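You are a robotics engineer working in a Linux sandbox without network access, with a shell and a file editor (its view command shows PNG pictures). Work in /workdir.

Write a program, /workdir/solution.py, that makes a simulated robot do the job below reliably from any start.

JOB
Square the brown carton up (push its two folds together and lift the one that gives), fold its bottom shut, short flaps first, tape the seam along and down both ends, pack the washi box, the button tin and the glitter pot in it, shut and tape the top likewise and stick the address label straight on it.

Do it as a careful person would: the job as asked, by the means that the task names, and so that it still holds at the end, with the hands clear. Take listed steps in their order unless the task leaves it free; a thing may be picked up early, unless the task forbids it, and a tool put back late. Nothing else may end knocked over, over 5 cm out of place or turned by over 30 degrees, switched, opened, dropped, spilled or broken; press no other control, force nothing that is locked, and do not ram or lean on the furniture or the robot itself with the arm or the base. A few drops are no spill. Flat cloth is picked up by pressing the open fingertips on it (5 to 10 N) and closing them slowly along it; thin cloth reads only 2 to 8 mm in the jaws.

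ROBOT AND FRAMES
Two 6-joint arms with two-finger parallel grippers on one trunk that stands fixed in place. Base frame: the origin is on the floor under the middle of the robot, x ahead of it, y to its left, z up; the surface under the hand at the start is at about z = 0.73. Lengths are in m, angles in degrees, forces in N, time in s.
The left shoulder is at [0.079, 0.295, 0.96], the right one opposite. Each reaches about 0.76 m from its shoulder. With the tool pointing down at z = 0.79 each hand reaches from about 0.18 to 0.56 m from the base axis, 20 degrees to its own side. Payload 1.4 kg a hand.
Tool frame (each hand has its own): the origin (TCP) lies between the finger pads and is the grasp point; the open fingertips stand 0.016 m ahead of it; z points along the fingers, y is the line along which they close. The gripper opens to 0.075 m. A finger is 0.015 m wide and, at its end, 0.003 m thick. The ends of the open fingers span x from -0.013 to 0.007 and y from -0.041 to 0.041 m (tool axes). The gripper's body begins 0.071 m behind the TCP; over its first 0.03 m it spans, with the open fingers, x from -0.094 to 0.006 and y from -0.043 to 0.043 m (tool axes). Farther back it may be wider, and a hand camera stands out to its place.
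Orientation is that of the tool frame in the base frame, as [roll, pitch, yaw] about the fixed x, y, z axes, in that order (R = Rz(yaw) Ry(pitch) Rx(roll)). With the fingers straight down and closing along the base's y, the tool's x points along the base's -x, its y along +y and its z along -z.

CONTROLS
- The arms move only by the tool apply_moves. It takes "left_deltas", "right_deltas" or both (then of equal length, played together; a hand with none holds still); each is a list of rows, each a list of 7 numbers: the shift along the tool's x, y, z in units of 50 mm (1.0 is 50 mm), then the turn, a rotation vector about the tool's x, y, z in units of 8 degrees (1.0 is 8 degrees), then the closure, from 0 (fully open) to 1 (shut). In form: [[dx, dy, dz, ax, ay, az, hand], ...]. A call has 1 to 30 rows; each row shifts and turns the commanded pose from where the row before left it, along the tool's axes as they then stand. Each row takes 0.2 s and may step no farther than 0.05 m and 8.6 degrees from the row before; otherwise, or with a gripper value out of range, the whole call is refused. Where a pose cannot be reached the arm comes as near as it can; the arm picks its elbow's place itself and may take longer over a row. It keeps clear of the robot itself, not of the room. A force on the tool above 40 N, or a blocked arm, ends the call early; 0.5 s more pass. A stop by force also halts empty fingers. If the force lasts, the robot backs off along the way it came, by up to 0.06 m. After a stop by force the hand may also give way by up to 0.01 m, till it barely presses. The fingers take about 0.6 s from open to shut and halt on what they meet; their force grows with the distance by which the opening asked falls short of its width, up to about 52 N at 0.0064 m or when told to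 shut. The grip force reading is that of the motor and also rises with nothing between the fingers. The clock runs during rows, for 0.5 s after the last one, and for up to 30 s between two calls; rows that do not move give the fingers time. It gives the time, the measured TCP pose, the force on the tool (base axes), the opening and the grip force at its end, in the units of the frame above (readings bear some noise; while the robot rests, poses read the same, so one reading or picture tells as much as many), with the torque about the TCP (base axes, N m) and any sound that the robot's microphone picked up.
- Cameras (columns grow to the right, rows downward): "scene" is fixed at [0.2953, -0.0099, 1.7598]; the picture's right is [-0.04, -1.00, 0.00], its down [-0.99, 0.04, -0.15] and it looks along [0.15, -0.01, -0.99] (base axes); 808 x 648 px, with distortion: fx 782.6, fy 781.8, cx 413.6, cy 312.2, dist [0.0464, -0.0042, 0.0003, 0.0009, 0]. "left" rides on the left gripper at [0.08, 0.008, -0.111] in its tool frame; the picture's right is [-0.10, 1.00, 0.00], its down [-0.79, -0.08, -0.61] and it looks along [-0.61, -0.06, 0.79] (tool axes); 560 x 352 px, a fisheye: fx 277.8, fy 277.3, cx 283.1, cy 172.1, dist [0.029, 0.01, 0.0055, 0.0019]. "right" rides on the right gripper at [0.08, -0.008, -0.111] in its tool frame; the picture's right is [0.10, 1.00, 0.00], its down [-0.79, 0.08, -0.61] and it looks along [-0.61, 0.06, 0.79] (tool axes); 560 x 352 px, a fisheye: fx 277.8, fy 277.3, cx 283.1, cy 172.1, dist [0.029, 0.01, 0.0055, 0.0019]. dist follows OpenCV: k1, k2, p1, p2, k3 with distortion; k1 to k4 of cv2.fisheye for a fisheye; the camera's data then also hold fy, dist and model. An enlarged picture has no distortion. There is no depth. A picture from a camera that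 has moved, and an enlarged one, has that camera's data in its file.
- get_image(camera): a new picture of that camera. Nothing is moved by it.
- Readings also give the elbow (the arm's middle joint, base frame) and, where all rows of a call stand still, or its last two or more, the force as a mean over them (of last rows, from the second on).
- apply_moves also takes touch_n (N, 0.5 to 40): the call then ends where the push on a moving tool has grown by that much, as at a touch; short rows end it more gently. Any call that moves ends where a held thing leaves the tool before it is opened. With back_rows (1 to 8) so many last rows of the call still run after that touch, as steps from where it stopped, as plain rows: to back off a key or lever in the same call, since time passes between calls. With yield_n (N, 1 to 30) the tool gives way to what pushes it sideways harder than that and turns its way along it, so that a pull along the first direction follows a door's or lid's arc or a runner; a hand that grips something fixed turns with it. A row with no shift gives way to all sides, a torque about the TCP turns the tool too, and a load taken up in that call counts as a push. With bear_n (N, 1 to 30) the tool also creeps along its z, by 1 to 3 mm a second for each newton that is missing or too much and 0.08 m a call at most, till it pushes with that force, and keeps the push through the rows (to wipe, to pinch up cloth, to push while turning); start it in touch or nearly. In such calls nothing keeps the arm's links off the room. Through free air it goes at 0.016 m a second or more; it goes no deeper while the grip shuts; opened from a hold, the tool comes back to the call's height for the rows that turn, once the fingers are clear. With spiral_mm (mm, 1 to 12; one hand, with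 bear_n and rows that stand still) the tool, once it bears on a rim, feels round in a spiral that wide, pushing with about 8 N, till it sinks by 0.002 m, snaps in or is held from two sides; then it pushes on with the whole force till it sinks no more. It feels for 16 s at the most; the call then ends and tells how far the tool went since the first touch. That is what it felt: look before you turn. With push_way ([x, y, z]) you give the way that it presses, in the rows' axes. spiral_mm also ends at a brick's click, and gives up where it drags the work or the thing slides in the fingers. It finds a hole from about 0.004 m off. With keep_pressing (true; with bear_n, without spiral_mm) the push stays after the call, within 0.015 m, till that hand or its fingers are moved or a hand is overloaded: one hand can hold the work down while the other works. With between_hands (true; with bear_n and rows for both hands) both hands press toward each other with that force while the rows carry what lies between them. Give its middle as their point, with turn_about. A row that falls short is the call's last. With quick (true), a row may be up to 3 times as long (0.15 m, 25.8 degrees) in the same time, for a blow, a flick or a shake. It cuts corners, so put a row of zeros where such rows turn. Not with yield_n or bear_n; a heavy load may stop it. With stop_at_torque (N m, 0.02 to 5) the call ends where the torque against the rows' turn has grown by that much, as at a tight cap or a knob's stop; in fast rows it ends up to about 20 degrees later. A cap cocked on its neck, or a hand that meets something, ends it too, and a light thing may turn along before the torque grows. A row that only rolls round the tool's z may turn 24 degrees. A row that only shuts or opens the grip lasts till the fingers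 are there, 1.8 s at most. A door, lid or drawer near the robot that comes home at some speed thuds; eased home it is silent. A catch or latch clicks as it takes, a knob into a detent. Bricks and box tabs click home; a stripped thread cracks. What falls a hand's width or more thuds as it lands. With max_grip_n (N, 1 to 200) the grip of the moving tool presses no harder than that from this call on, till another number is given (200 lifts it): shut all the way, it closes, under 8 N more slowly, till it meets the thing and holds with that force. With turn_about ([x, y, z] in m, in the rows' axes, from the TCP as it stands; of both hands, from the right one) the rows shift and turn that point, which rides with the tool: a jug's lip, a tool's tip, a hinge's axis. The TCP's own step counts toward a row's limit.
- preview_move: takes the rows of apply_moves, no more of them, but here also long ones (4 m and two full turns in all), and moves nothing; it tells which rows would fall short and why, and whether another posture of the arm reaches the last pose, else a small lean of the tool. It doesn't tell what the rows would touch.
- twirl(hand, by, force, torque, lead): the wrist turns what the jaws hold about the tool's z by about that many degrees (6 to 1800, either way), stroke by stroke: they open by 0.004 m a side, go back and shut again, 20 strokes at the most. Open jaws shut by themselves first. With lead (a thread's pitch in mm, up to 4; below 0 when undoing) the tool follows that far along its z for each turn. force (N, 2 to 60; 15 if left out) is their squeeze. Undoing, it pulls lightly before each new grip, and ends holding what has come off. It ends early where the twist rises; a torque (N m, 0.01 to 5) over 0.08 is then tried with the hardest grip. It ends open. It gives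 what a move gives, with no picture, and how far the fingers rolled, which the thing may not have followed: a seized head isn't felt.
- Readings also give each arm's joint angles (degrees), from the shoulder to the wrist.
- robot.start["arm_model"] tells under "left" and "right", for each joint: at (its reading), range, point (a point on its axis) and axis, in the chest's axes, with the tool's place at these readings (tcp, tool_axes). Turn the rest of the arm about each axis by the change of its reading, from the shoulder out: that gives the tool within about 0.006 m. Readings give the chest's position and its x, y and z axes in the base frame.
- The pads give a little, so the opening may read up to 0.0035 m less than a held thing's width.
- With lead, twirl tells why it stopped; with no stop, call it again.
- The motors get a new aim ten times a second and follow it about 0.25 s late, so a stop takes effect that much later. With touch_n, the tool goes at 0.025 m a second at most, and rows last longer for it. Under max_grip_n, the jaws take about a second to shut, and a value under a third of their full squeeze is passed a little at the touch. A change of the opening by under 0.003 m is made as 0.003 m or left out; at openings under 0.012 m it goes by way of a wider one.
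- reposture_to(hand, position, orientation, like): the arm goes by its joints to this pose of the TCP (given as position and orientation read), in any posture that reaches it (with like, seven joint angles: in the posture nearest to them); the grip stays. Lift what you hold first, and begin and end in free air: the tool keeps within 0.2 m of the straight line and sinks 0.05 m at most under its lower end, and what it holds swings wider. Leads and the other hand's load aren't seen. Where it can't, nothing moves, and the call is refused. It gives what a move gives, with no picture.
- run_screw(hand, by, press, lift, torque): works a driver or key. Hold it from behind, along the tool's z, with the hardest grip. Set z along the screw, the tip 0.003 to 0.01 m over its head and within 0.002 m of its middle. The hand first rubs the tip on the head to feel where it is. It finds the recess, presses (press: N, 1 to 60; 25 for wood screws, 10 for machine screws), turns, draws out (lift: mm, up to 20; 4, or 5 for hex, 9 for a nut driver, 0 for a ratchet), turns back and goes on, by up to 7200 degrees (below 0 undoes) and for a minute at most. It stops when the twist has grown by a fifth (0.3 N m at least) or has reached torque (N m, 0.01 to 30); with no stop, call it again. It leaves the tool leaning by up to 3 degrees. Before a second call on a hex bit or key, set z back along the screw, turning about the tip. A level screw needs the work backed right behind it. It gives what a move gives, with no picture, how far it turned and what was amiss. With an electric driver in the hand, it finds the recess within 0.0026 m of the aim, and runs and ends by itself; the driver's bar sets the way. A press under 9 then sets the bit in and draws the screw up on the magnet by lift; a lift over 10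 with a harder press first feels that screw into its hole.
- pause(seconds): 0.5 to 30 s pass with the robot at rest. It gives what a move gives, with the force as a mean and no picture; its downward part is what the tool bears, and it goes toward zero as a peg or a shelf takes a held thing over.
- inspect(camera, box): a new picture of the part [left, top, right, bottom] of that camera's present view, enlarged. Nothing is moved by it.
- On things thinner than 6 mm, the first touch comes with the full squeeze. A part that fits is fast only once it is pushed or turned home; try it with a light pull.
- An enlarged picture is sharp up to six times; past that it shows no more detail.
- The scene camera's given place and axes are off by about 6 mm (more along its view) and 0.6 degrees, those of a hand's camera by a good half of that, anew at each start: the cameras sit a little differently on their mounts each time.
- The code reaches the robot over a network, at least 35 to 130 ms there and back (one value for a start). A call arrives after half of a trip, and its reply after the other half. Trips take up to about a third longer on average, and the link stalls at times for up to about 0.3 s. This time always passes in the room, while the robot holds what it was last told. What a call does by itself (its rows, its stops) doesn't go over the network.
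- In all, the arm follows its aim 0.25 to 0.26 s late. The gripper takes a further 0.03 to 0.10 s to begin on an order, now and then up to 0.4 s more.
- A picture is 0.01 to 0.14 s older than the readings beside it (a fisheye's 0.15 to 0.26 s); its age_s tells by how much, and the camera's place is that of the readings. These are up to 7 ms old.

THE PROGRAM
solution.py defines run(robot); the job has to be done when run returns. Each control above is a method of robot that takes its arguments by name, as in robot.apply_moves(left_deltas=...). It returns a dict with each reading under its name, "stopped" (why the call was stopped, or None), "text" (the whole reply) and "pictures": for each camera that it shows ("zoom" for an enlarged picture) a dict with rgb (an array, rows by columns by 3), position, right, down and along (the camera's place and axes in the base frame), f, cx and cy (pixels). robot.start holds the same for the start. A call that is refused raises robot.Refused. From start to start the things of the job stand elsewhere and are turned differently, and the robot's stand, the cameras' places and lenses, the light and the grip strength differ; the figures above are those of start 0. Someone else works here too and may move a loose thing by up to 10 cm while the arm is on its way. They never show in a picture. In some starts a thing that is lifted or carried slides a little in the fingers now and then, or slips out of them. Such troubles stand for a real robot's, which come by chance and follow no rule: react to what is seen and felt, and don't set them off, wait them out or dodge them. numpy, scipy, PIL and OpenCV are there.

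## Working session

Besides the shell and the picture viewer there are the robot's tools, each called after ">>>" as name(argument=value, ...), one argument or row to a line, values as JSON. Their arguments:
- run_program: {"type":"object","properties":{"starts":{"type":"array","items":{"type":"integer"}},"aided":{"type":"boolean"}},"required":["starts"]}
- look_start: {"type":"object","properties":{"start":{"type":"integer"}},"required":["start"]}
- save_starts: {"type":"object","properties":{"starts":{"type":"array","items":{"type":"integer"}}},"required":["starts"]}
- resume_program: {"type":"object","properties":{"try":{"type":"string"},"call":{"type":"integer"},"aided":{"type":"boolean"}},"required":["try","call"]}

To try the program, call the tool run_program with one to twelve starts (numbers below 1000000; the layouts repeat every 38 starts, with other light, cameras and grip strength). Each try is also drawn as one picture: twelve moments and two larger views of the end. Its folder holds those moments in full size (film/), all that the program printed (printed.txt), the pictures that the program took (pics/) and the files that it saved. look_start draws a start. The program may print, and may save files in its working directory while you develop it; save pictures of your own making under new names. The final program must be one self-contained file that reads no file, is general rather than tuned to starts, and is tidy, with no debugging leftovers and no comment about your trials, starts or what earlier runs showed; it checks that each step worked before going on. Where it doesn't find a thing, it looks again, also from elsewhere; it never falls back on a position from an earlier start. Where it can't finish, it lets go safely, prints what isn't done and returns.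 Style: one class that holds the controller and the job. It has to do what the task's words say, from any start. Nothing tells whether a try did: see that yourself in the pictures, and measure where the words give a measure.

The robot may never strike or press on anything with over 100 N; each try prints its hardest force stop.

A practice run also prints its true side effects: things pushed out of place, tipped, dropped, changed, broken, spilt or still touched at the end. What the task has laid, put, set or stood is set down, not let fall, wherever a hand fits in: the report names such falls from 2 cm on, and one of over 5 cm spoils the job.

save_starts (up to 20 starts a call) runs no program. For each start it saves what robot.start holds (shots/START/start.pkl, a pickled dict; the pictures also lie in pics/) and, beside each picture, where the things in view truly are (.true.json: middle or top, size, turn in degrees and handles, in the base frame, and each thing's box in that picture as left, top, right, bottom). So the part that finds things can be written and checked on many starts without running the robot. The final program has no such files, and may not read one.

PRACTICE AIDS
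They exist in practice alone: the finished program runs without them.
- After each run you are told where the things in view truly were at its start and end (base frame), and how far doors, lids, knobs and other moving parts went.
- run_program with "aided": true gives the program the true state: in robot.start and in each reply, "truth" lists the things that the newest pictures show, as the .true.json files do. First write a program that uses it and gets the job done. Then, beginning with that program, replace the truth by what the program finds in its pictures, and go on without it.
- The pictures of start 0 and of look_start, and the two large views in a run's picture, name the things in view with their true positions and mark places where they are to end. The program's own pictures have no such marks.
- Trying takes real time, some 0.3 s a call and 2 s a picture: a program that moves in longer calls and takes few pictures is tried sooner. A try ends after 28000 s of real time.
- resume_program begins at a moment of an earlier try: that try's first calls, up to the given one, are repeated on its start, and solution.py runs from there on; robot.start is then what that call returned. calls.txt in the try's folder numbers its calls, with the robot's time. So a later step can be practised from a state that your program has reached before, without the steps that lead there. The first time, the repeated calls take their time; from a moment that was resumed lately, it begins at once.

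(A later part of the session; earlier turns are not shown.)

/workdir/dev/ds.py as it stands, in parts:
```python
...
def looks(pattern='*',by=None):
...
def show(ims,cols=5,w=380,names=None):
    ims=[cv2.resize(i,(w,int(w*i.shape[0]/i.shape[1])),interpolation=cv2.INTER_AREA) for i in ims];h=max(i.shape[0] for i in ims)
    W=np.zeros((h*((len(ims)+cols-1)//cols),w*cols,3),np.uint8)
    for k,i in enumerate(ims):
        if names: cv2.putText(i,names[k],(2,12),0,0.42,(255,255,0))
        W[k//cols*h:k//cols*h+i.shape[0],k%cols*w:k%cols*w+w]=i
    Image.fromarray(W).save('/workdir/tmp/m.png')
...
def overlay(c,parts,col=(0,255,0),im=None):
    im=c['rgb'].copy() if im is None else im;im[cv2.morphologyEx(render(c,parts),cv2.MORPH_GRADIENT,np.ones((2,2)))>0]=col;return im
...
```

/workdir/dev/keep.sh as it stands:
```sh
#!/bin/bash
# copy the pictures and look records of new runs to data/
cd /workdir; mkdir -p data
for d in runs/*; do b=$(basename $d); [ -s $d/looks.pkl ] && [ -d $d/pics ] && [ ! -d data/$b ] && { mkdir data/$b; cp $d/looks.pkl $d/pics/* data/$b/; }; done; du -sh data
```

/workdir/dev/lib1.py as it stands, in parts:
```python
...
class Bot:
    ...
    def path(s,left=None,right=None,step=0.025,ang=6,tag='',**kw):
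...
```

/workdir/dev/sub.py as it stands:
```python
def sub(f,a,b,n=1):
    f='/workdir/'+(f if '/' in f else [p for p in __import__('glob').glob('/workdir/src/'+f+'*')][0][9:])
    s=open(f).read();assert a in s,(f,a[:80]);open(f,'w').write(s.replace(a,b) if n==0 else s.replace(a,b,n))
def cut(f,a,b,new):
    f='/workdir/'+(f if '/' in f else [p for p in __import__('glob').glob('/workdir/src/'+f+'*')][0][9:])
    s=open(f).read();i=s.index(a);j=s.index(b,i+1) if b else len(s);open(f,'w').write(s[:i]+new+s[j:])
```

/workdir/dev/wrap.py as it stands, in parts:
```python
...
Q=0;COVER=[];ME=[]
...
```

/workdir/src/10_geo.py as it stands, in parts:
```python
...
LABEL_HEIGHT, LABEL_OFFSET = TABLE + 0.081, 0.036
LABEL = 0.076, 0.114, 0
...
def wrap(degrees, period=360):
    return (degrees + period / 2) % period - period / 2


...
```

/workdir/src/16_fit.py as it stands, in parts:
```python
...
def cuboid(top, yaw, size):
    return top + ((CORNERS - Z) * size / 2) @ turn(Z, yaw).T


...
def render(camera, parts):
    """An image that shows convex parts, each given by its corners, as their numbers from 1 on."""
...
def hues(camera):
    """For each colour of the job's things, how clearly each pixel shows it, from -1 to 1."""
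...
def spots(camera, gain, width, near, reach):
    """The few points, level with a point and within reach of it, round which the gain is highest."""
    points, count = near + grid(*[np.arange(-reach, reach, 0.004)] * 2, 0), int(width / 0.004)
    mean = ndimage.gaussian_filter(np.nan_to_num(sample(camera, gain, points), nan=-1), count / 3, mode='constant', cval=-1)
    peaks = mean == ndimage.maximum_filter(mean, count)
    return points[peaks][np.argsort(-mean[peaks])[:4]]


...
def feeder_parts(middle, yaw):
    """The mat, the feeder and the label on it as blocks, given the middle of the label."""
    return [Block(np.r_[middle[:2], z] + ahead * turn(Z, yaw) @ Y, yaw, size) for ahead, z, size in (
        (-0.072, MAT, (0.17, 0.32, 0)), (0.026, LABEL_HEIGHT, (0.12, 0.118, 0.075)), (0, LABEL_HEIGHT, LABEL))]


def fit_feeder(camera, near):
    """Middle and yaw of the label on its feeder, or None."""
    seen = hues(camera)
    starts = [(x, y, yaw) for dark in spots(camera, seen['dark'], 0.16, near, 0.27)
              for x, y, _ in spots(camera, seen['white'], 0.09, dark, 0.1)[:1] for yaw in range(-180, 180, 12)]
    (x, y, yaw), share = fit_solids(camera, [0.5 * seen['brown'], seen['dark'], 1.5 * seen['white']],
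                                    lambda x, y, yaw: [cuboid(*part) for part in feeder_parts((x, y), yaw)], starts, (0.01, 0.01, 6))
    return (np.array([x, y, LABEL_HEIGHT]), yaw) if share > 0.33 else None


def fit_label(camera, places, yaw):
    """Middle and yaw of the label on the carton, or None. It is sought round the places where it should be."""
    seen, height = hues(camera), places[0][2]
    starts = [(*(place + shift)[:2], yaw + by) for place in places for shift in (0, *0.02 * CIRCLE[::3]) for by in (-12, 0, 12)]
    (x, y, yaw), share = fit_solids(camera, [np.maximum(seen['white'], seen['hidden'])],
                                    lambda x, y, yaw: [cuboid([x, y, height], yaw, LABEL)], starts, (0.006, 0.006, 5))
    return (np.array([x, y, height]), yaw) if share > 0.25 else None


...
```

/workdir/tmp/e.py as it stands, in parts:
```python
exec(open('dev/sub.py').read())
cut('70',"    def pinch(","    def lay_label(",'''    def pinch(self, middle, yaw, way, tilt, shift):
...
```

```bash
cd /workdir && dev/keep.sh && for s in 42 68; do echo == $s; dev/sm 097_start$s "label|eye|thing" | tail -12; done; echo == 73; dev/sm 097_start73 | tail -14; echo == 65; dev/sm 097_start65 | tail -30
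```

```text
1.4G	data
== 42
 label [473 70] 81 0.57 err [-1 -8 0] -0.4
 eye [-5 -12 0] edge 0.3480000000000002
== 68
 label [444 212] 112 0.53 err [8 -5 0] 0.5
 eye [13 -4 0] edge 0.30800000000000016
 label [435 -254] 160 0.48 err [-1 -471 0] 49.5
 thing button scene [558 218] 0.75 err [-3 0 0] 
 thing glitte scene [524 302] 0.61 err [-4 0 0] 
 thing washi scene [621 292] 0.82 err [-3 2 0] -1 
157 274 fold_long:mo l [324 -150 980] e [-5 1 -2] [1 2 1] F [6 -5 3] o 0 m 27 the right forearm leant on something, up to 9 N:
157 274 fold_long:mo r [490 -151 898] e [6 1 13] [2 -1 -1] F [-2 1 9] o 0 m 29 the right forearm leant on something, up to 9 N:
158 277 fold_long:mo l [402 -154 954] e [-8 -6 14] [-2 2 0] F [-6 6 6] o 0 m 6 the right forearm leant on something, up to 8 N:
159 279 fold_long:mo r [501 -203 1030] e [5 2 3] [1 0 -1] F [-5 3 -1] o 0 m 6 the right forearm leant on something, up to 6 N:
== 73
 thing washi scene [670 211] 0.87 err [-1 2 0] 
 carton T [434 -348] 2 90 [0 0 0 6] err [-3 -6] 0.4
 draw near washi box
 thing washi scene [730 138] 0.89 err [0 3 0] -2 
 carton T [430 -348] 3 90 [0 0 2 2] err [-6 -5] 0.9
 draw near washi box
 thing washi scene [746 114] 0.91 err [0 2 0] 
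 carton T [435 -347] 3 90 [0 0 0 6] err [-2 -5] 0.7
 draw near washi box
 thing washi scene None 0.0 err None 75
 thing washi fishe None 0.0 err None 75
 thing washi fishe None 0.0 err None 75
 thing washi fishe None 0.0 err None 75
 recover
== 65
 draw near washi box
 thing washi scene [729 140] 0.91 err [0 1 -6] 
 carton T [428 -342] -1 90 [-2 0 0 0] err [-1 -2] -0.2
 draw near washi box
 thing washi scene [729 139] 0.91 err [-1 0 -6] 1 
 carton T [428 -342] -1 90 [-2 0 0 0] err [-1 -2] -0.2
 draw near washi box
 thing washi scene [729 139] 0.91 err [-1 -1 -6] 1 
 carton T [428 -342] -1 90 [-2 0 0 0] err [-1 -2] -0.2
 draw near washi box
 thing washi scene [729 141] 0.9 err [-1 1 -6] 
 carton T [428 -342] -1 90 [-2 0 0 0] err [-1 -2] -0.2
 draw near washi box
 thing washi scene [729 141] 0.91 err [-1 1 -6] 
 carton T [428 -342] -1 90 [-2 0 0 0] err [-1 -2] -0.2
 draw near washi box
 thing washi scene [730 140] 0.91 err [0 0 -6] 
 carton T [428 -342] -1 90 [-2 0 0 0] err [-1 -2] -0.2
 draw near washi box
 thing washi scene [730 141] 0.91 err [0 1 -6] 1 
 carton T [428 -342] -1 90 [-2 0 0 0] err [-1 -2] -0.2
 draw near washi box
 thing washi scene [730 141] 0.91 err [-1 1 -6] 1 
 carton T [428 -342] -1 90 [-2 0 0 0] err [-1 -2] -0.2
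 draw near washi box
 thing washi scene [730 141] 0.91 err [-1 1 -6] 
 carton T [428 -342] -1 90 [-2 0 0 0] err [-1 -2] -0.2
 draw near washi box
 thing washi scene [730 141] 0.91 err [-1 1 -6] 
 recover
```

```bash
cd /workdir && cat src/40_carton.py
```

```text
    # The carton

    def plant(self, hand):
        """Lowers the fingertips in small steps till they lag behind their aim or bear on something."""
        least, free = np.inf, self.now[hand + '_contact_force'][2]
        for _ in range(16):
            self.shift(**{hand: -0.003 * Z})
            lag = self.lag(hand)[2]
            if lag - least > 0.004 or self.now[hand + '_contact_force'][2] > min(free, 4) + 13:
                return self.tip_of(hand)[2]
            least = min(least, lag + 0.001)
        raise InterruptedError('the fingertips did not meet the table')

    def catch_fold(self, spot, along):
        """Pushes the right fingertips from a spot against the fold. False where they pass over it."""
        axes = self.goal['right'][1]
        self.move(right=[tip(spot - 0.01 * along + 0.012 * Z, axes), tip(spot - 0.01 * along, axes)])
        for _ in range(2):
            self.shift(right=0.005 * along)
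            self.trim('right')
        reach = (self.tip_of('left') - self.tip_of('right')) @ along - 2 * (HALF_LENGTH + HALF_WIDTH) + 0.035
        self.shift(0.005, right=reach * along)
        return self.lag('right') @ along < -0.01

    def raise_fold(self, along):
        """Presses the folds together and lifts the right one. False where the carton stays flat."""
        start = {hand: self.tip_of(hand) * [1, 1, 0] + (self.tip_of(hand) - self.lag(hand)) * Z for hand in HANDS}
        stages = ((2, 12), (3, 20), (8, 20), (14, 14), (22, 9), (32, 6), (45, 4))
        left = [(*tip(start['left'], self.goal['left'][1]), -0.85 * force * along) for _, force in stages]
        right = [(*tip(start['right'] + 0.16 * ((1 - cos(angle)) * along + (sin(angle) - sin(2)) * Z),
                       self.goal['right'][1]), force * along) for angle, force in stages]
        self.move(0.008, 3, left=left, right=right)
        if np.linalg.norm(self.tip_of('left') - self.tip_of('right')) < np.linalg.norm(start['left'] - start['right']) - 0.02:
            return True
        self.move(0.012, left=(*left[0][:2], 0 * Z), right=[(*pose[:2], 0 * Z) for pose in right[::-2]])
        return False

    def slide_flat(self):
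        """Draws the flat carton to the work place under two fingertips."""
        def station(middle, yaw, up):
            return {hand: tip(middle + turn(Z, yaw) @ [-0.03, along, 0] + up * Z, leaning(hand, 12, 18))
                    for hand, along in (('left', 0.04), ('right', -0.19))}

        middle, yaw = self.middle, self.yaw
        self.closure.update(left=SHUT, right=SHUT)
        self.swing(**station(middle, yaw, 0.16))
        self.move(**station(middle, yaw, 0.035))
        self.trim(*HANDS)
        self.move(**station(middle, yaw, 0.022))
        depth = {hand: self.plant(hand) - TABLE for hand in HANDS}
        self.move(0.012, **{hand: [(*station(middle + (self.place - middle) * part, yaw * (1 - part), depth[hand])[hand], -9 * Z)
                                   for part in (0, 0.33, 0.67, 1)] for hand in HANDS})
        self.shift(0.012, **{hand: -self.lag(hand) * [1, 1, 0] for hand in HANDS})
        self.lift(0.12, *HANDS)

    def stop_fold(self, gap):
        """Plants the left fingertips a gap away from the carton's left fold. Returns how far across the carton they stand."""
        def pose(across, lean, forward, roll, up=0):
            return tip(self.at(across, HALF_LENGTH + gap, up), leaning('left', lean, forward, self.yaw) @ turn(Z, roll))

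        def room(stance):
            tube = distance(balls(*pose(*stance), SHUT), Block(self.at(0, gap, 0.16), self.yaw, (0.256, 0.23))) - HAND_BALLS[:, 3]
            return (min(clearance(*pose(*stance), self.others('carton'), SHUT), tube[6:].min() + 0.015,
                        (margin('left', *pose(*stance)) - 3) / 300, 0.02) - abs(np.subtract(stance, (0, 32, 8, 0))) @ [0.04, 1e-4, 5e-5, 5e-5])

        stance = max(product((0, -0.025), (24, 32, 40), (-5, 8, 20, 32), range(-45, 46, 15)), key=room)
        self.closure['left'] = SHUT
        self.swing(left=pose(*stance, 0.16))
        self.move(left=pose(*stance, 0.028))
        self.trim('left')
        self.shift(left=-0.01 * Z)
        self.plant('left')
        return stance[0]

    def open_tube(self, across):
        """Opens the flat carton half way, trying the fold at several heights. Returns where its lower right fold is."""
        spot, along, axes = self.at(across, -0.287, 0), turn(Z, self.yaw) @ Y, leaning('right', 20, 0, self.yaw)
        self.swing(right=tip(spot + 0.16 * Z, axes))
        self.move(right=tip(spot + 0.028 * Z, axes))
        self.trim('right')
        self.shift(right=-0.014 * Z)
        spot[2] = self.plant('right') + 0.012 + 0.16 * sin(self.shear - 5) * (self.shear > 9)
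        for _ in range(10):
            if not self.catch_fold(spot, along):
                spot[2] -= 0.002
            elif self.raise_fold(along):
                return self.tip_of('right') - self.lag('right') - 0.16 * sin(45) * (Z - along)
            else:
                spot[2] += 0.0025
        raise InterruptedError('the carton did not open')

    def square_up(self, gap):
        """Opens the carton into a tube and bends it past square, so that it springs back to nearly square."""
        def wall(angle):
            return 0.16 * (sin(angle) * Z - cos(angle) * along)

        def corner(angle, squeeze=0, press=0):
            return (*tip(hinge + wall(angle), leaning('right', np.interp(angle, [45, 85], [20, 32]), 5, self.yaw)),
                    squeeze * along - press * unit(wall(angle)))

        def on_top(angle, press=0, inboard=0.11, up=0):
            return (*tip(flat(hinge) + wall(angle) + inboard * along + (stop[2] + 0.007 + up) * Z, leaning('left', 34, 25, self.yaw)),
                    -press * unit(wall(angle)))

        along, across = turn(Z, self.yaw) @ Y, self.stop_fold(gap)
        stop = self.tip_of('left')
        self.closure['right'] = SHUT
        if self.shear < 20:
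            hinge = self.open_tube(across)
        else:
            hinge = self.at(across, gap - HALF_LENGTH - 0.008, -0.008)
            position, axes, _ = corner(self.shear)
            self.swing(right=(position - 0.055 * along + 0.06 * Z, axes))
            self.move(0.012, right=[(position - 0.055 * along, axes)] + [corner(angle, 4) for angle in np.linspace(self.shear, 58, 3)])
        self.move(0.012, right=[corner(58, 4), corner(72, 3, 1), corner(85, 1, 4), corner(95, 0, 5)])
        self.move(left=[(*tip(stop + aside * along + up * Z, self.goal['left'][1]), 0 * Z) for aside, up in ((0.015, 0.03), (0.025, 0.1))]
                  + [on_top(95, 0, 0.26, 0.03), on_top(95, up=0.03)])
        self.move(0.008, left=on_top(95, 10))
        stages = ((105, 10), (115, 9), (125, 6), (135, 3))
        self.move(0.012, left=[on_top(*stage) for stage in stages], right=[corner(angle, 0, 4) for angle, _ in stages])
        self.wait(15)
        self.move(0.015, left=[on_top(angle, 3) for angle in (120, 105, 92)], right=[corner(angle, 0, 3) for angle in (120, 105, 92)])
        self.move(0.015, left=on_top(90, up=0.05), right=(corner(88)[0] + 0.05 * Z, *corner(88)[1:]))

    def stand_up(self):
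        """Takes the lying tube by its upper flap and rears it onto its far end."""
        def held(crease, pitch, yaw=0):
            axes = axes_from(turn(Z, yaw) @ turn(Y, pitch) @ X, -turn(Z, yaw) @ Y)
            return crease - 0.05 * axes[:, 2], axes

        def reared(angle):
            return self.place - HALF_WIDTH * X + turn(Y, angle) @ [-FLAP - WALL - 0.004, 0, 0.16]

        crease, yaw = self.at(-WALL / 2, -0.16 * cos(self.shear), 0.16 * sin(self.shear) + 0.004), self.yaw
        ahead, axes = turn(Z, yaw) @ X, held(crease, 28, yaw)[1]
        mouth = crease - 0.047 * ahead + 0.01 * Z
        self.closure['right'] = OPEN
        steep = held(crease, np.interp(crease[0], [0.35, 0.41], [45, 28]), yaw)[1]
        self.swing(right=(mouth - 0.065 * ahead + 0.1 * Z, steep))
        self.move(right=(mouth - 0.065 * ahead + 0.005 * Z, steep))
        self.trim('right')
        self.move(0.012, right=(mouth, axes))
        self.grip(20, right=SHUT)
        self.move(0.015, right=[held(crease + 0.05 * Z - 0.03 * ahead, 42, yaw)] + [
            held(reared(angle), pitch) for angle, pitch in ((30, 55), (45, 68), (60, 80), (75, 82), (90, 82))])
        self.grip(right=0.5)
        self.shift(right=-0.065 * self.goal['right'][1][:, 2])

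    def clasp(self, axle, yaw, reach, force=0):
        """Poses of both hands, their fingertips facing each other along an axle."""
        along = turn(Z, yaw) @ Y
        axes = {hand: leaning(hand, 40, 12, 0.8 * yaw) if SIDE[hand] * yaw > 0
                else leaning(hand, 40 + 0.15 * abs(yaw), 12 + 0.45 * abs(yaw)) for hand in HANDS}
        return {hand: (*tip(axle + SIDE[hand] * reach * along, axes[hand]), -SIDE[hand] * force * along) for hand in HANDS}

    def through(self, stations, step=0.02):
        return self.move(step, **{hand: [station[hand] for station in stations] for hand in HANDS})

    def turn_over(self, landing):
        """Lifts the carton between the fingertips so that its bottom swings down, and rolls it onto the table."""
        def held(ahead, height, reach=HALF_LENGTH, force=12):
            return self.clasp(landing + ahead * X + height * Z, 0, reach, force)

        axle = self.at(-0.018, 0, -0.081)
        self.closure.update(left=SHUT, right=SHUT)
        self.swing(**self.clasp(axle + 0.13 * Z, self.yaw, HALF_LENGTH + 0.05))
        self.move(**self.clasp(axle, self.yaw, HALF_LENGTH + 0.03))
        self.trim(*HANDS)
        self.through([self.clasp(axle + up * Z, self.yaw, HALF_LENGTH, force) for up, force in ((0, 0), (0, 12), (0.075, 12))], 0.008)
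        self.through([held(-0.08, 0.17), held(-0.085, 0.148)], 0.012)
        self.wait(1.5)
        self.through([held(-0.045, 0.126), held(-0.005, 0.102), held(0.018, 0.078), held(0.018, 0.078, force=0)], 0.008)
        self.expect_carton(landing)
        self.through([held(0.018, 0.08, HALF_LENGTH + 0.035, 0), held(0.018, 0.21, HALF_LENGTH + 0.05, 0)])

    def slide(self, place, by):
        """Takes the standing carton between the fingertips, draws it to a place and turns it.

        Returns the angle by which it was turned, which the reach of the arms may keep below the one asked."""
        grip = wrap(self.yaw + np.clip(by, -16, 16), 90) - np.clip(by, -16, 16)
        half = HALF_LENGTH if abs(wrap(grip - self.yaw, 180)) < 45 else HALF_WIDTH
        by = np.clip(grip + by, -48, 48) - grip
        middle, clear = self.middle - 0.028 * Z, 0.065 + 0.045 * cos(self.flaps.min())
        way = (place - middle) * [1, 1, 0]
        self.closure.update(left=SHUT, right=SHUT)
        self.swing(**self.clasp(middle + clear * Z, grip, half + 0.035))
        self.move(**self.clasp(middle, grip, half + 0.028))
        self.trim(*HANDS)
        self.move(0.012, **self.clasp(middle, grip, half - 0.01))
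        self.through([self.clasp(middle + way * part, grip + by * part, half - 0.01) for part in np.linspace(0.2, 1, 5)]
                     + [self.clasp(middle + way, grip + by, half + 0.025)], 0.012)
        self.expect_carton(place)
        self.move(**self.clasp(middle + way + clear * Z, grip + by, half + 0.03))
        return by

    def arrange(self, place, by):
        """Brings the standing carton to a place and turns it by an angle, in as many goes as it takes."""
        for _ in range(8):
            if abs(by) < 8 and np.linalg.norm((self.middle - place)[:2]) < 0.022:
                return
            before = self.yaw
            asked = self.slide(place, by)
            self.find_carton()
            by -= asked + wrap(self.yaw - before - asked, 180)
        raise RuntimeError('the carton could not be brought into place')

    def at(self, across, along, up):
        """A point given from the middle of the carton's rim, or of its lower wall while it lies."""
        return self.middle + turn(Z, self.yaw) @ [across, along, up]

    def spread_long_flaps(self):
        """Bends the long flaps a little outward, so that the short ones pass between them."""
        def station(across, up):
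            return {'left': tip(self.at(-across, 0.03, up), leaning('left', 38, 0, self.yaw)),
                    'right': tip(self.at(across, 0.03, up), leaning('right', 30, 25, self.yaw))}

        self.closure.update(left=SHUT, right=SHUT)
        self.swing(left=tip(self.at(-0.055, 0.11, 0.12), leaning('left', 38, 0)),
                   right=tip(self.at(0.04, -0.08, 0.12), leaning('right', 30, 25)))
        self.through([station(0.05, 0.11), station(0.05, 0.06)])
        self.through([station(0.112, 0.06), station(0.05, 0.06), station(0.05, 0.11)], 0.012)

    def fold_short_flaps(self):
        def station(angle, radius=0.06):
            return {hand: tip(self.at(0, SIDE[hand] * (0.111 - radius * sin(angle)), radius * cos(angle)),
                              leaning(hand, 28, 15)) for hand in HANDS}

        self.closure.update(left=SHUT, right=SHUT)
        self.swing(**station(-30, 0.11))
        self.move(**station(-35))
        self.trim(*HANDS)
        self.through([station(angle) for angle in range(-20, 131, 15)], 0.012)
        self.wait(5)
        self.through([station(angle) for angle in (100, 70, 40)] + [station(20, 0.12)])

    def fold_long_flaps(self):
        """The right hand holds the short flaps down till the near flap covers them, then fetches the far one."""
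        def near(angle, radius=0.066, force=0, lean=0):
            return (*tip(self.at(radius * sin(angle) - 0.086, 0.058, radius * cos(angle)), leaning('left', 32, lean, self.yaw)),
                    force * turn(Z, self.yaw) @ [cos(angle), 0, -sin(angle)])

        def far(angle, radius=0.06, force=0):
            axes = leaning('right', 35, np.interp(angle, [20, 90], [24, 10]), self.yaw)
            return (*tip(self.at(0.086 - radius * sin(angle), 0.03, radius * cos(angle)), axes),
                    force * turn(Z, self.yaw) @ [-cos(angle), 0, -sin(angle)])

        bar, ahead = slanting('right', 50, 10, self.yaw), turn(Z, self.yaw) @ X
        self.closure.update(left=SHUT, right=SHUT)
        tilting = [near(-19, 0.061), near(-6, 0.052), near(20, 0.05), near(52, 0.053)]
        closing = [near(58, 0.061, 2), near(66, force=4), near(78, force=6), near(92, force=9), near(92, 0.06, 9, 28)]
        if self.flaps[3] > 35:
            self.swing(left=near(-21, 0.14), right=far(20, 0.11))
            self.move(0.012, left=near(-28, 0.085), right=[far(50), far(92, 0.05, 12)])
            self.move(0.008, left=tilting + closing)
        else:
            if self.flaps[2] > 35:
                self.swing(left=near(20, 0.11))
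                self.move(0.012, left=near(50))
            else:
                self.swing(left=near(-21, 0.14), right=tip(self.at(0.03, 0.052, 0.12), bar))
                self.trim(*HANDS)
                self.move(0.015, left=near(-28, 0.085), right=tip(self.at(0.03, 0.052, -0.022), bar))
                self.move(0.008, left=tilting)
                self.move(right=tip(self.at(0.04, 0, 0.12), bar))
            self.swing(right=far(0, 0.13))
            self.move(right=[far(-18, 0.12), far(-36, 0.072), far(-18)])
            self.move(0.008, left=closing, right=[far(-6, force=2), far(0, force=3), far(0, force=2), far(-3)])
            pull = 3
            for angle, force in ((15, 1), (35, 3), (50, 4), (62, 5), (76, 6), (92, 8)):
                position, axes, push = far(angle, force=force)
                self.move(0.012, right=(position, axes, push - pull * min(2 * cos(angle), 1) * ahead))
                pull = np.clip(pull + 250 * self.lag('right') @ ahead, 0, 12)
        self.wait(10)
        self.move(left=near(25, 0.1, lean=15), right=far(20, 0.11))
```

```bash
cd /workdir && export OMP_NUM_THREADS=1 && ls runs/097_start42/pics | grep png | tr '\n' ' '; ls runs/097_start68/pics | grep png | tail -9 | tr '\n' ' '; dev/lg2 097_start68 320 335 150; cat dev/ds.py dev/bt.py
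```

```text
000_left.png 000_right.png 000_scene.png 002_scene.png 003_zoom.png 004_zoom.png 006_zoom.png 009_zoom.png 013_zoom.png 015_zoom.png 018_zoom.png 022_left.png 027_left.png 033_left.png 310_zoom.png 314_right.png 350_zoom.png 354_right.png 365_zoom.png 366_zoom.png 369_right.png 374_right.png 378_right.png 320 inspect scene [371, 54, 808, 425]
carton T [422 -338] 1 90 [0 0 0 0] err [-1 -4] 0.2
321 inspect scene [283, 61, 808, 507]
322 617 travel:sw r [356 -235 1035] e [1 -2 0] [2 0 0] F [-1 -2 0] o 75 m 22 
323 pause 0.5
324 get_image right
325 625 park:sw r [6 -600 1041] e [-2 -4 1] [1 1 1] F [0 0 0] o 75 m 32 
326 631 travel:sw r [362 -271 1044] e [0 -5 -1] [1 0 0] F [1 0 2] o 75 m 19 
327 pause 0.5
328 get_image right
329 638 park:sw r [6 -599 1041] e [-2 -3 1] [1 1 1] F [0 -2 3] o 75 m 32 
330 645 travel:sw r [342 -208 1030] e [2 -3 -2] [1 0 0] F [1 1 2] o 75 m 21 
331 pause 0.5
332 get_image right
333 653 park:sw r [8 -599 1042] e [0 -4 2] [0 2 1] F [1 1 1] o 75 m 32 
recover
334 reposture_to clock: 653.7 left_position: [0.2728, 0.2876, 1.0548] left_orientation: [-179.1, 35.5, 177.5] left_contact_force: [1.6, 0.3, 1.2] left
335 reposture_to clock: 654.5 left_position: [0.2727, 0.2876, 1.0548] left_orientation: [-179.1, 35.4, 177.5] left_contact_force: [2.0, 0.3, 1.9] left
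# dataset access: for d in looks('076*','find_carton'): d['camera'] (developed), d['T'] (truth by name)
import sys,glob,pickle,os,json,time
sys.path.insert(0,'/workdir/dev');import cam
from PIL import Image
for _f in sorted(glob.glob('/workdir/src/1*.py')): exec(open(_f).read())
np.set_printoptions(precision=3,suppress=True,linewidth=200)
def records(run):
    f=open(run+'/looks.pkl','rb');R=[]
    try:
        while True: R.append(pickle.load(f))
    except EOFError: pass
    P=sorted(glob.glob(run+'/*.png'),key=lambda p:int(os.path.basename(p).split('_')[0]))
    for d,p in zip(R,P[len(P)-len(R):]): d['file']=p;d['run']=os.path.basename(run);d['T']={t['name']:t for t in d['truth'] or []};d['name']=d['run'].replace('_start','/')+':'+str(d['n'])
    return R
def looks(pattern='*',by=None):
    for run in sorted(glob.glob('/workdir/data/'+pattern)):
        R=records(run);W={}
        for d in R:
            if by and not any(b in list(dict.fromkeys(d['by']))[:2] for b in by.split()): continue
            k=d['cam']
            if k not in W: W[k]=(d.get('wood') or {}).get(k)
            if W[k] is None: W[k]=table_tint(cam.load(R[0]['file'] if k=='scene' else f'{run}/000_{k}.png'))
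            c=cam.load(d['file']);c['position']=c['position']-(d.get('eye_error') if k=='scene' and d.get('eye_error') is not None else 0);c['tints']=tints(c['rgb'])-W[k];d['camera']=c
            yield d
def draw(c,parts,color=(0,255,0),im=None):
    im=c['rgb'].copy() if im is None else im
    for p in parts: cv2.polylines(im,[cv2.convexHull((project(c,p)*16).astype(np.int32))],True,color,1,cv2.LINE_AA,4)
    return im
def crop(im,c,parts,pad=25):
    u=project(c,np.vstack(parts));m=(u.min(0)+u.max(0))/2;h=(u.max(0)-u.min(0)).max()/2+pad
    return cv2.getRectSubPix(im,(int(2*h),int(2*h)),tuple(map(float,m)))
def show(ims,cols=5,w=380,names=None):
    ims=[cv2.resize(i,(w,int(w*i.shape[0]/i.shape[1])),interpolation=cv2.INTER_AREA) for i in ims];h=max(i.shape[0] for i in ims)
    W=np.zeros((h*((len(ims)+cols-1)//cols),w*cols,3),np.uint8)
    for k,i in enumerate(ims):
        if names: cv2.putText(i,names[k],(2,12),0,0.42,(255,255,0))
        W[k//cols*h:k//cols*h+i.shape[0],k%cols*w:k%cols*w+w]=i
    Image.fromarray(W).save('/workdir/tmp/m.png')
def true_rim(T,z):
    c=[];ref=T['brown carton inside']['top'] if 'brown carton inside' in T else None
    if 'brown carton inside' in T: t=T['brown carton inside'];c=[(np.array(t['top']),t['yaw'])]
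    W={n:np.array(t['centre']) for n,t in T.items() if n=='brown carton' or n.startswith('brown') and(n.endswith('wall') or n.endswith('flap'))}
    if ref is None: ref=np.mean(list(W.values()),0)
    for n,t in T.items():
        if n=='brown carton': yaw=t['yaw'];d=0.0817*turn(Z,yaw)@Y
        elif n.startswith('brown') and n.endswith('wall'):
            v=np.array(t['centre'])-t['pivot'];yaw=np.degrees(np.arctan2(v[1],v[0]));d=turn(Z,yaw)@Y*(0.0817 if 'back' in n else 0.1117);yaw+=0 if 'back' in n else 90
        else: continue
        c.append((min((np.array(t['centre'])+k*d for k in(1,-1)),key=lambda p:np.linalg.norm((p-ref)[:2])),yaw))
    if not c: return np.full(3,np.nan),np.nan
    return np.r_[np.mean([p for p,_ in c],0)[:2],z],wrap(c[0][1]+90,180)
def overlay(c,parts,col=(0,255,0),im=None):
    im=c['rgb'].copy() if im is None else im;im[cv2.morphologyEx(render(c,parts),cv2.MORPH_GRADIENT,np.ones((2,2)))>0]=col;return im
def board(d):
    t=d['all']['address label'];return [cuboid(np.r_[t['centre'][:2],MAT]+turn(Z,t['yaw'])@[0,-0.072,0],t['yaw'],(.2,.35,.006))]
def shot(s,k='scene'):
    c=cam.load(f'/workdir/shots/{s}/pics/000_{k}.png');c['tints']=tints(c['rgb'])-table_tint(c)
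    return c,{t['name']:t for q in('left','right','scene') for t in json.load(open(f'/workdir/shots/{s}/pics/000_{q}.true.json'))['things']},{t['name'] for t in json.load(open(f'/workdir/shots/{s}/pics/000_{k}.true.json'))['things']}
def states(run):
    f=open(glob.glob(f'/workdir/runs/{run}/state.pkl')[0],'rb');R={}
    try:
        while True: n,d,r=pickle.load(f);d['now']=r;R[n]=d
    except EOFError: pass
    return R
def rpose(r,h): return np.array(r[h+'_position']),Rotation.from_euler('xyz',r[h+'_orientation'],degrees=True).as_matrix()
mm=lambda v:np.round(np.array(v)*1000).astype(int)
# benchmark of the goods' fit: bt.py PATTERN name
exec(open('/workdir/dev/ds.py').read())
from multiprocessing import Pool
names=[n for n in GOODS if sys.argv[2] in n];_f=fit_solids;Q=[0]
def fit_solids(*a): r=_f(*a);Q[0]=r[1];return r
def one(run):
    out=[];last=None
    for d in looks(run):
      by=set(d['by'])
      if not by&{'find_thing','take','is_packed'}: continue
      if 'find_thing' in by and d['cam']=='scene':
          if last==d['n']-1: last=d['n'];continue
          last=d['n']
      for n in names:
        t=d['T'].get(n);c=d['camera']
        if not t or n not in d['things']: continue
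        top=np.array(t['centre'])+GOODS[n][2]/2*Z;near=d['things'][n][0]
        if 'is_packed' in by: a=(np.r_[d['middle'][:2],FLOOR+GOODS[n][2]],HALF_LENGTH,True);k='in'
        elif 'take' in by: a=(near,.12);k='take'
        else: a=(near,.25);k=c.get('model','scene')[:5]
        if np.linalg.norm((a[0]-top)[:2])>a[1] or k=='take' and np.linalg.norm((d['pose'][d['cam']][0]-top)[:2])>.05: continue
        r=fit_thing(c,n,*a);e=np.linalg.norm((r.top-top)[:2])*1000 if r else 999;y=abs(wrap(r.yaw-t['yaw'],180)) if r and n[0]=='w' else 0
        bad=e>25 or y>8
        out.append((d['name'],k,round(e),round(y),round(float(Q[0]),2),crop(overlay(c,[cuboid(*r)]) if r else c['rgb'],c,[cuboid(top,0,(.1,.1,.03))]) if bad else None))
    return out
R=sum(Pool(2).map(one,[os.path.basename(p) for p in sorted(glob.glob('/workdir/data/'+sys.argv[1]))],1),[])
for k in sorted({r[1] for r in R}):
    G=[r for r in R if r[1]==k and r[-1] is None]
    if G: print(k,len(G),'mm',np.percentile([r[2] for r in G],[50,90]),'deg',np.percentile([r[3] for r in G],[50,90]),'Q',np.percentile([r[4] for r in G],[0,10,50]))
B=[r for r in R if r[-1] is not None];print([r[:5] for r in B])
if B: show([r[-1] for r in B[:16]],8,170,[r[0] for r in B])
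```

```bash
cd /workdir && export OMP_NUM_THREADS=1 && python3 - <<'E'
exec(open('dev/ds.py').read())
L=lambda r,f:np.array(Image.open(f'runs/097_start{r}/pics/{f}.png').convert('RGB'))
show([L(42,'003_zoom'),L(42,'018_zoom'),L(42,'022_left'),L(42,'027_left'),L(68,'350_zoom'),L(68,'354_right')],3,420)
E
dev/lg2 097_start68 1 30 110 | grep -v "^[0-9]* [0-9]* " | head -30
```

```text
wall 2 B [0,?,0,0] T [0,?,0,0] [0.447,-0.052,0.813] None None
2 get_image scene
3 inspect scene [0, 91, 546, 556]
label [444 212] 112 0.53 err [8 -5 0] 0.5
4 inspect scene [355, 57, 808, 441]
5 inspect scene [323, 90, 791, 487]
carton L [497 -72] -18 2 [0 0 0 0] err [10 -6] 0.6
wall 2 B [0,?,0,0] T [0,?,0,0] [0.447,-0.052,0.813] -109.0 0
7 inspect scene [354, 258, 537, 413]
9 inspect scene [363, 266, 528, 405]
12 inspect scene [557, 251, 714, 385]
14 inspect scene [548, 244, 722, 392]
eye [13 -4 0] edge 0.30800000000000016
16 inspect scene [21, 171, 581, 648]
label [435 -254] 160 0.48 err [-1 -471 0] 49.5
17 inspect scene [3, 164, 532, 613]
thing button scene [558 218] 0.75 err [-3 0 0] 
18 inspect scene [0, 158, 538, 616]
thing glitte scene [524 302] 0.61 err [-4 0 0] 
19 inspect scene [4, 165, 531, 613]
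thing washi scene [621 292] 0.82 err [-3 2 0] -1 
22 pause 0.5
23 get_image right
gun on its nose [430 -507] 20 err [14 4 -11] 1 0
wall 2 B [0,0,0,0] T [0,0,0,0] [0.447,-0.052,0.813] -109.0 0
26 pause 0.5
27 get_image right
gun flat [428 -514] 18 err [12 -3 0] -1 0
30 pause 0.5
```

View /workdir/tmp/m.png

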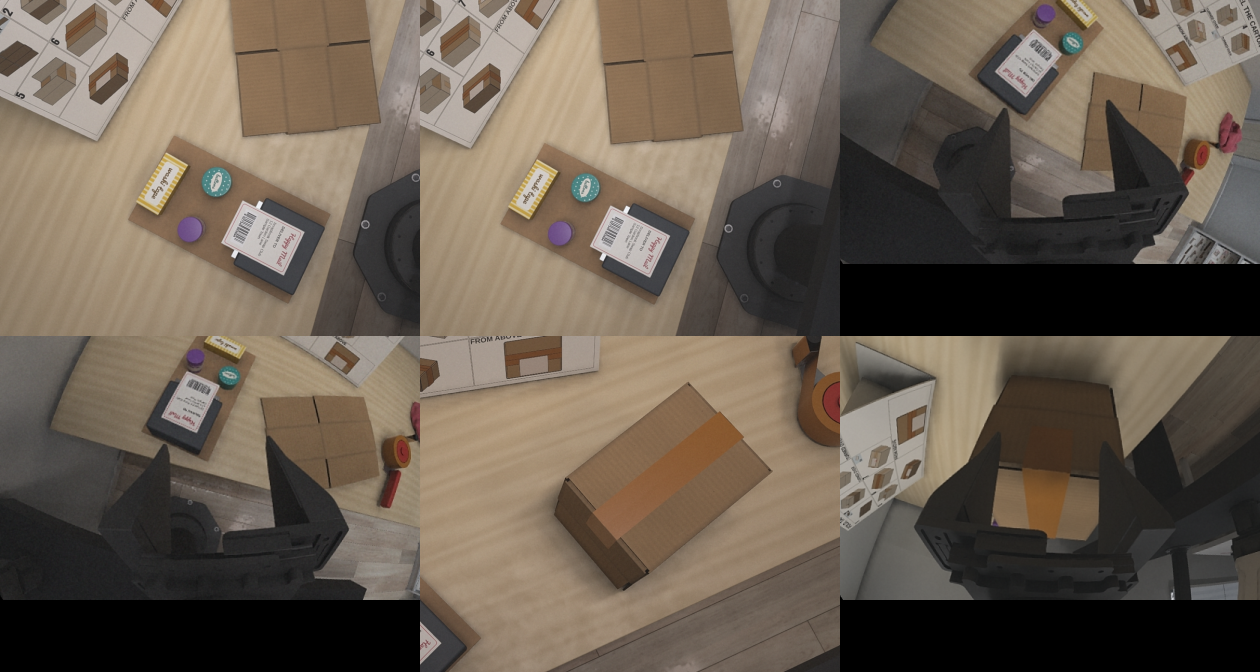

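```bash
cd /workdir && export OMP_NUM_THREADS=1 && python3 - <<'E'
exec(open('dev/sub.py').read())
cut('16','def fit_feeder','def fit_label','''def fit_feeder(camera, near):
    """Middle and yaw of the label on its feeder, or None."""
    def model(x, y, yaw):
        return [cuboid(*part) for part in feeder_parts((x, y), yaw)]

    seen, scale = hues(camera), camera['f'] / np.linalg.norm(camera['position'] - near)
    beside_dark = ndimage.maximum_filter(ndimage.minimum_filter(seen['dark'], int(0.008 * scale)), int(0.11 * scale))
    places = near, *spots(camera, np.minimum(seen['white'], beside_dark), 0.09, near, 0.27)
    (x, y, yaw), share = fit_solids(camera, [0.5 * seen['brown'], seen['dark'], 1.5 * seen['white']], model,
                                    [(x, y, yaw) for x, y, _ in places for yaw in range(-180, 180, 12)], (0.01, 0.01, 6))
    white = np.vdot(seen['white'], render(camera, model(x, y, yaw)) == 3) / (LABEL[0] * LABEL[1] * scale**2)
    return (np.array([x, y, LABEL_HEIGHT]), yaw) if share > 0.33 and white > 0.2 else None


''')
E
cat > dev/bf.py <<'E'
# benchmark of the feeder fit
exec(open('/workdir/dev/ds.py').read())
from multiprocessing import Pool
_f=fit_solids;Q=[0]
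def fit_solids(*a): r=_f(*a);Q[0]=r[1];return r
def one(run):
    out=[];k=0
    for d in looks(run,'find_label'):
        t=d['T'].get('address label') or d['all'].get('address label');c=d['camera']
        if not t or abs(t['centre'][2]-.811)>.003 or d.get('label') is None: continue
        k+=1
        if k>3 and d['cam']=='scene' and 'stick_label' not in d['by'] and 'attempt' not in d['by']: continue
        top=np.array(t['centre']);near=d['label'][0]
        if np.linalg.norm(near-top)>.3: continue
        r=fit_feeder(c,near);e=np.linalg.norm((r[0]-top)[:2])*1000 if r else 999;y=abs(wrap(r[1]-t['yaw'])) if r else 0
        out.append((d['name'],d['cam'],round(e),round(y),round(float(Q[0]),2),(overlay(c,[cuboid(*p) for p in feeder_parts(*r)]) if r else c['rgb']) if e>28 or y>6 else None))
    return out
R=sum(Pool(2).map(one,[os.path.basename(p) for p in sorted(glob.glob('/workdir/data/'+sys.argv[1]))],1),[])
G=[r for r in R if r[-1] is None];print(len(G),'mm',np.percentile([r[2] for r in G],[50,90]),'deg',np.percentile([r[3] for r in G],[50,90]),'Q',np.percentile([r[4] for r in G],[0,10,50]))
B=[r for r in R if r[-1] is not None];print([r[:5] for r in B])
if B: show([r[-1] for r in B[:8]],4,300,[r[0] for r in B])
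E
time python3 dev/bf.py '0[89]*'; dev/lg2 097_start73 318 350 130 | grep -v "inspect\|^wall\|^carton"; dev/lg2 097_start65 300 322 130 | grep -v "inspect\|^wall\|^carton"; dev/sm 097_start66 "draw|thing washi|drag" | head -20
```

```text
98 mm [ 7. 18.] deg [0. 1.] Q [0.45 0.46 0.53]
[]
thing glitte scene [580 249] 0.58 err [-3 2 0] 
thing washi scene [670 211] 0.87 err [-1 2 0] 
draw near washi box
321 642 travel:sw l [668 208 883] e [-2 -3 -2] [-1 0 0] F [7 -2 2] o 0 m 10 
322 643 travel:mo l [667 211 799] e [-2 0 5] [0 0 0] F [-2 1 2] o 0 m 21 
323 644 drag:tr l [673 210 795] e [4 -1 1] [0 0 0] F [-8 2 1] o 0 m 21 
324 650 drag:mo l [733 132 760] e [8 16 2] [2 -2 3] F [1 2 12] o 0 m 9 
325 651 drag:mo l [722 118 798] e [-3 2 -10] [0 1 0] F [9 -3 -1] o 0 m 23 
326 652 rise:li l [732 114 885] e [7 -2 -3] [-1 -1 0] F [5 -2 -2] o 0 m 13 
327 655 park:sw l [284 290 1042] e [4 1 2] [2 -1 -2] F [0 -1 1] o 0 m 25 
thing washi scene [730 138] 0.89 err [0 3 0] -2 
draw near washi box
330 661 travel:sw l [728 134 890] e [-2 -4 2] [0 0 0] F [-6 2 0] o 0 m 3 
331 663 travel:mo l [727 138 790] e [-3 1 2] [1 1 0] F [-4 1 2] o 0 m 9 
332 664 drag:tr l [731 138 787] e [1 0 -1] [0 0 0] F [4 -2 0] o 0 m 10 
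333 669 drag:mo l [641 63 738] e [-12 4 -20] [0 3 0] F [-7 3 1] o 0 m 24 
334 670 drag:mo l [657 57 806] e [5 -2 -2] [-1 -1 0] F [8 -3 -1] o 0 m 19 
335 671 rise:li l [661 55 891] e [9 -4 5] [-1 -2 0] F [-4 2 -1] o 0 m 11 
336 674 park:sw l [285 293 1045] e [5 5 5] [2 0 -2] F [0 -1 1] o 0 m 25 
thing washi scene [746 114] 0.91 err [0 2 0] 
draw near washi box
339 680 travel:sw l [740 111 886] e [-5 -3 -4] [-1 2 0] F [-9 3 -1] o 0 m 11 
340 682 travel:mo l [743 114 787] e [-2 0 -1] [0 1 0] F [-1 0 2] o 0 m 20 
341 682 drag:tr l [746 114 785] e [0 0 -3] [0 0 -1] F [-3 2 0] o 0 m 21 
342 689 drag:mo l [580 41 740] e [151 83 -18] [-4 -5 16] F [6 -3 -3] o 0 m 22 
343 694 drag:mo l [418 -35 745] e [-11 7 -13] [1 2 -1] F [4 -5 -2] o 0 m 34 
344 696 drag:mo l [431 -43 807] e [3 -1 -1] [-1 -1 0] F [0 -1 -2] o 0 m 33 
345 697 rise:li l [435 -45 890] e [6 -4 -3] [-1 -2 0] F [1 0 -1] o 0 m 23 
346 701 park:sw l [278 293 1041] e [-2 4 1] [1 0 -1] F [0 -1 2] o 0 m 25 
thing washi scene None 0.0 err None 75
348 708 travel:sw r [352 -56 983] e [0 -2 -2] [1 1 -1] F [-1 -1 1] o 75 m 31 
349 pause 0.5
350 get_image right
thing glitte scene [622 151] 0.58 err [-3 -1 0] 
draw near washi box
302 604 travel:sw l [714 140 887] e [-3 0 -1] [0 1 0] F [4 -1 2] o 0 m 7 
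303 605 travel:mo l [715 141 792] e [-2 1 -2] [1 1 0] F [-5 1 1] o 0 m 8 
304 606 drag:tr l [717 141 791] e [0 1 -3] [0 0 0] F [6 -2 -1] o 0 m 9 
305 612 drag:mo l [705 278 741] e [-12 -2 -17] [-1 2 0] F [-11 0 2] o 0 m 11 
306 614 drag:mo l [714 278 802] e [-3 -3 -6] [-1 1 0] F [10 -1 -1] o 0 m 25 
307 615 rise:li l [726 278 895] e [10 -3 7] [-1 -3 0] F [-8 0 0] o 0 m 9 
308 618 park:sw l [284 286 1040] e [4 -3 0] [-1 -1 0] F [2 2 1] o 0 m 25 
thing washi scene [729 140] 0.91 err [0 1 -6] 
draw near washi box
311 624 travel:sw l [723 139 882] e [-6 -1 -7] [0 2 0] F [-8 2 0] o 0 m 8 
312 626 travel:mo l [725 140 791] e [-3 0 -3] [0 1 0] F [-9 2 2] o 0 m 15 
313 627 drag:tr l [729 139 794] e [1 -1 0] [0 0 0] F [4 -1 1] o 0 m 16 
314 633 drag:mo l [683 273 743] e [-9 -2 -15] [-1 2 0] F [2 -1 1] o 0 m 14 
315 634 drag:mo l [691 273 802] e [-1 -2 -6] [0 1 0] F [9 0 0] o 0 m 29 
316 635 rise:li l [702 273 893] e [10 -2 5] [0 -3 0] F [-5 0 -1] o 0 m 11 
317 638 park:sw l [284 285 1040] e [4 -3 0] [0 -1 0] F [1 1 2] o 0 m 25 
thing washi scene [729 139] 0.91 err [-1 0 -6] 1 
draw near washi box
320 645 travel:sw l [724 139 883] e [-4 0 -7] [0 2 0] F [-8 3 0] o 0 m 8 
321 646 travel:mo l [726 141 793] e [-3 1 -1] [0 1 0] F [0 0 2] o 0 m 15 
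322 647 drag:tr l [731 140 795] e [2 0 1] [0 0 0] F [2 -1 2] o 0 m 15 
 thing washi scene [654 94] 0.78 err [-4 -7 0] 
 thing washi scene [653 93] 0.77 err [-5 -8 0] -1 
 draw near washi box
493 904 drag:tr l [653 93 793] e [0 0 -1] [0 0 0] F [5 -2 1] o 0 m 11 
494 910 drag:mo l [664 -9 756] e [11 8 -2] [1 -3 2] F [-4 5 9] o 0 m 10 
495 911 drag:mo l [652 -14 798] e [-1 3 -10] [0 1 0] F [7 -5 -2] o 0 m 25 
 thing washi scene [660 -7] 0.89 err [-2 -5 -5] -1 5
 draw near washi box
503 929 drag:tr r [659 -6 789] e [-1 1 1] [0 0 0] F [-11 -4 2] o 0 m 10 
504 932 drag:mo r [647 -11 770] e [26 6 12] [3 -6 -1] F [2 0 12] o 0 m 12 
505 934 drag:mo r [622 -21 804] e [1 -3 -4] [0 0 -1] F [8 3 -2] o 0 m 26 
 thing washi scene [630 -22] 0.87 err [-3 -5 -4] -2 4
 thing washi fishe [637 -9] 0.91 err [4 8 -4] -3 4
 thing washi fishe [401 -122] 0.94 err [1 5 0] -3 
 thing washi fishe [399 -364] 0.56 err [5 -4 1] -2 3
real	0m44.557s
user	1m18.147s
sys	0m3.070s
```

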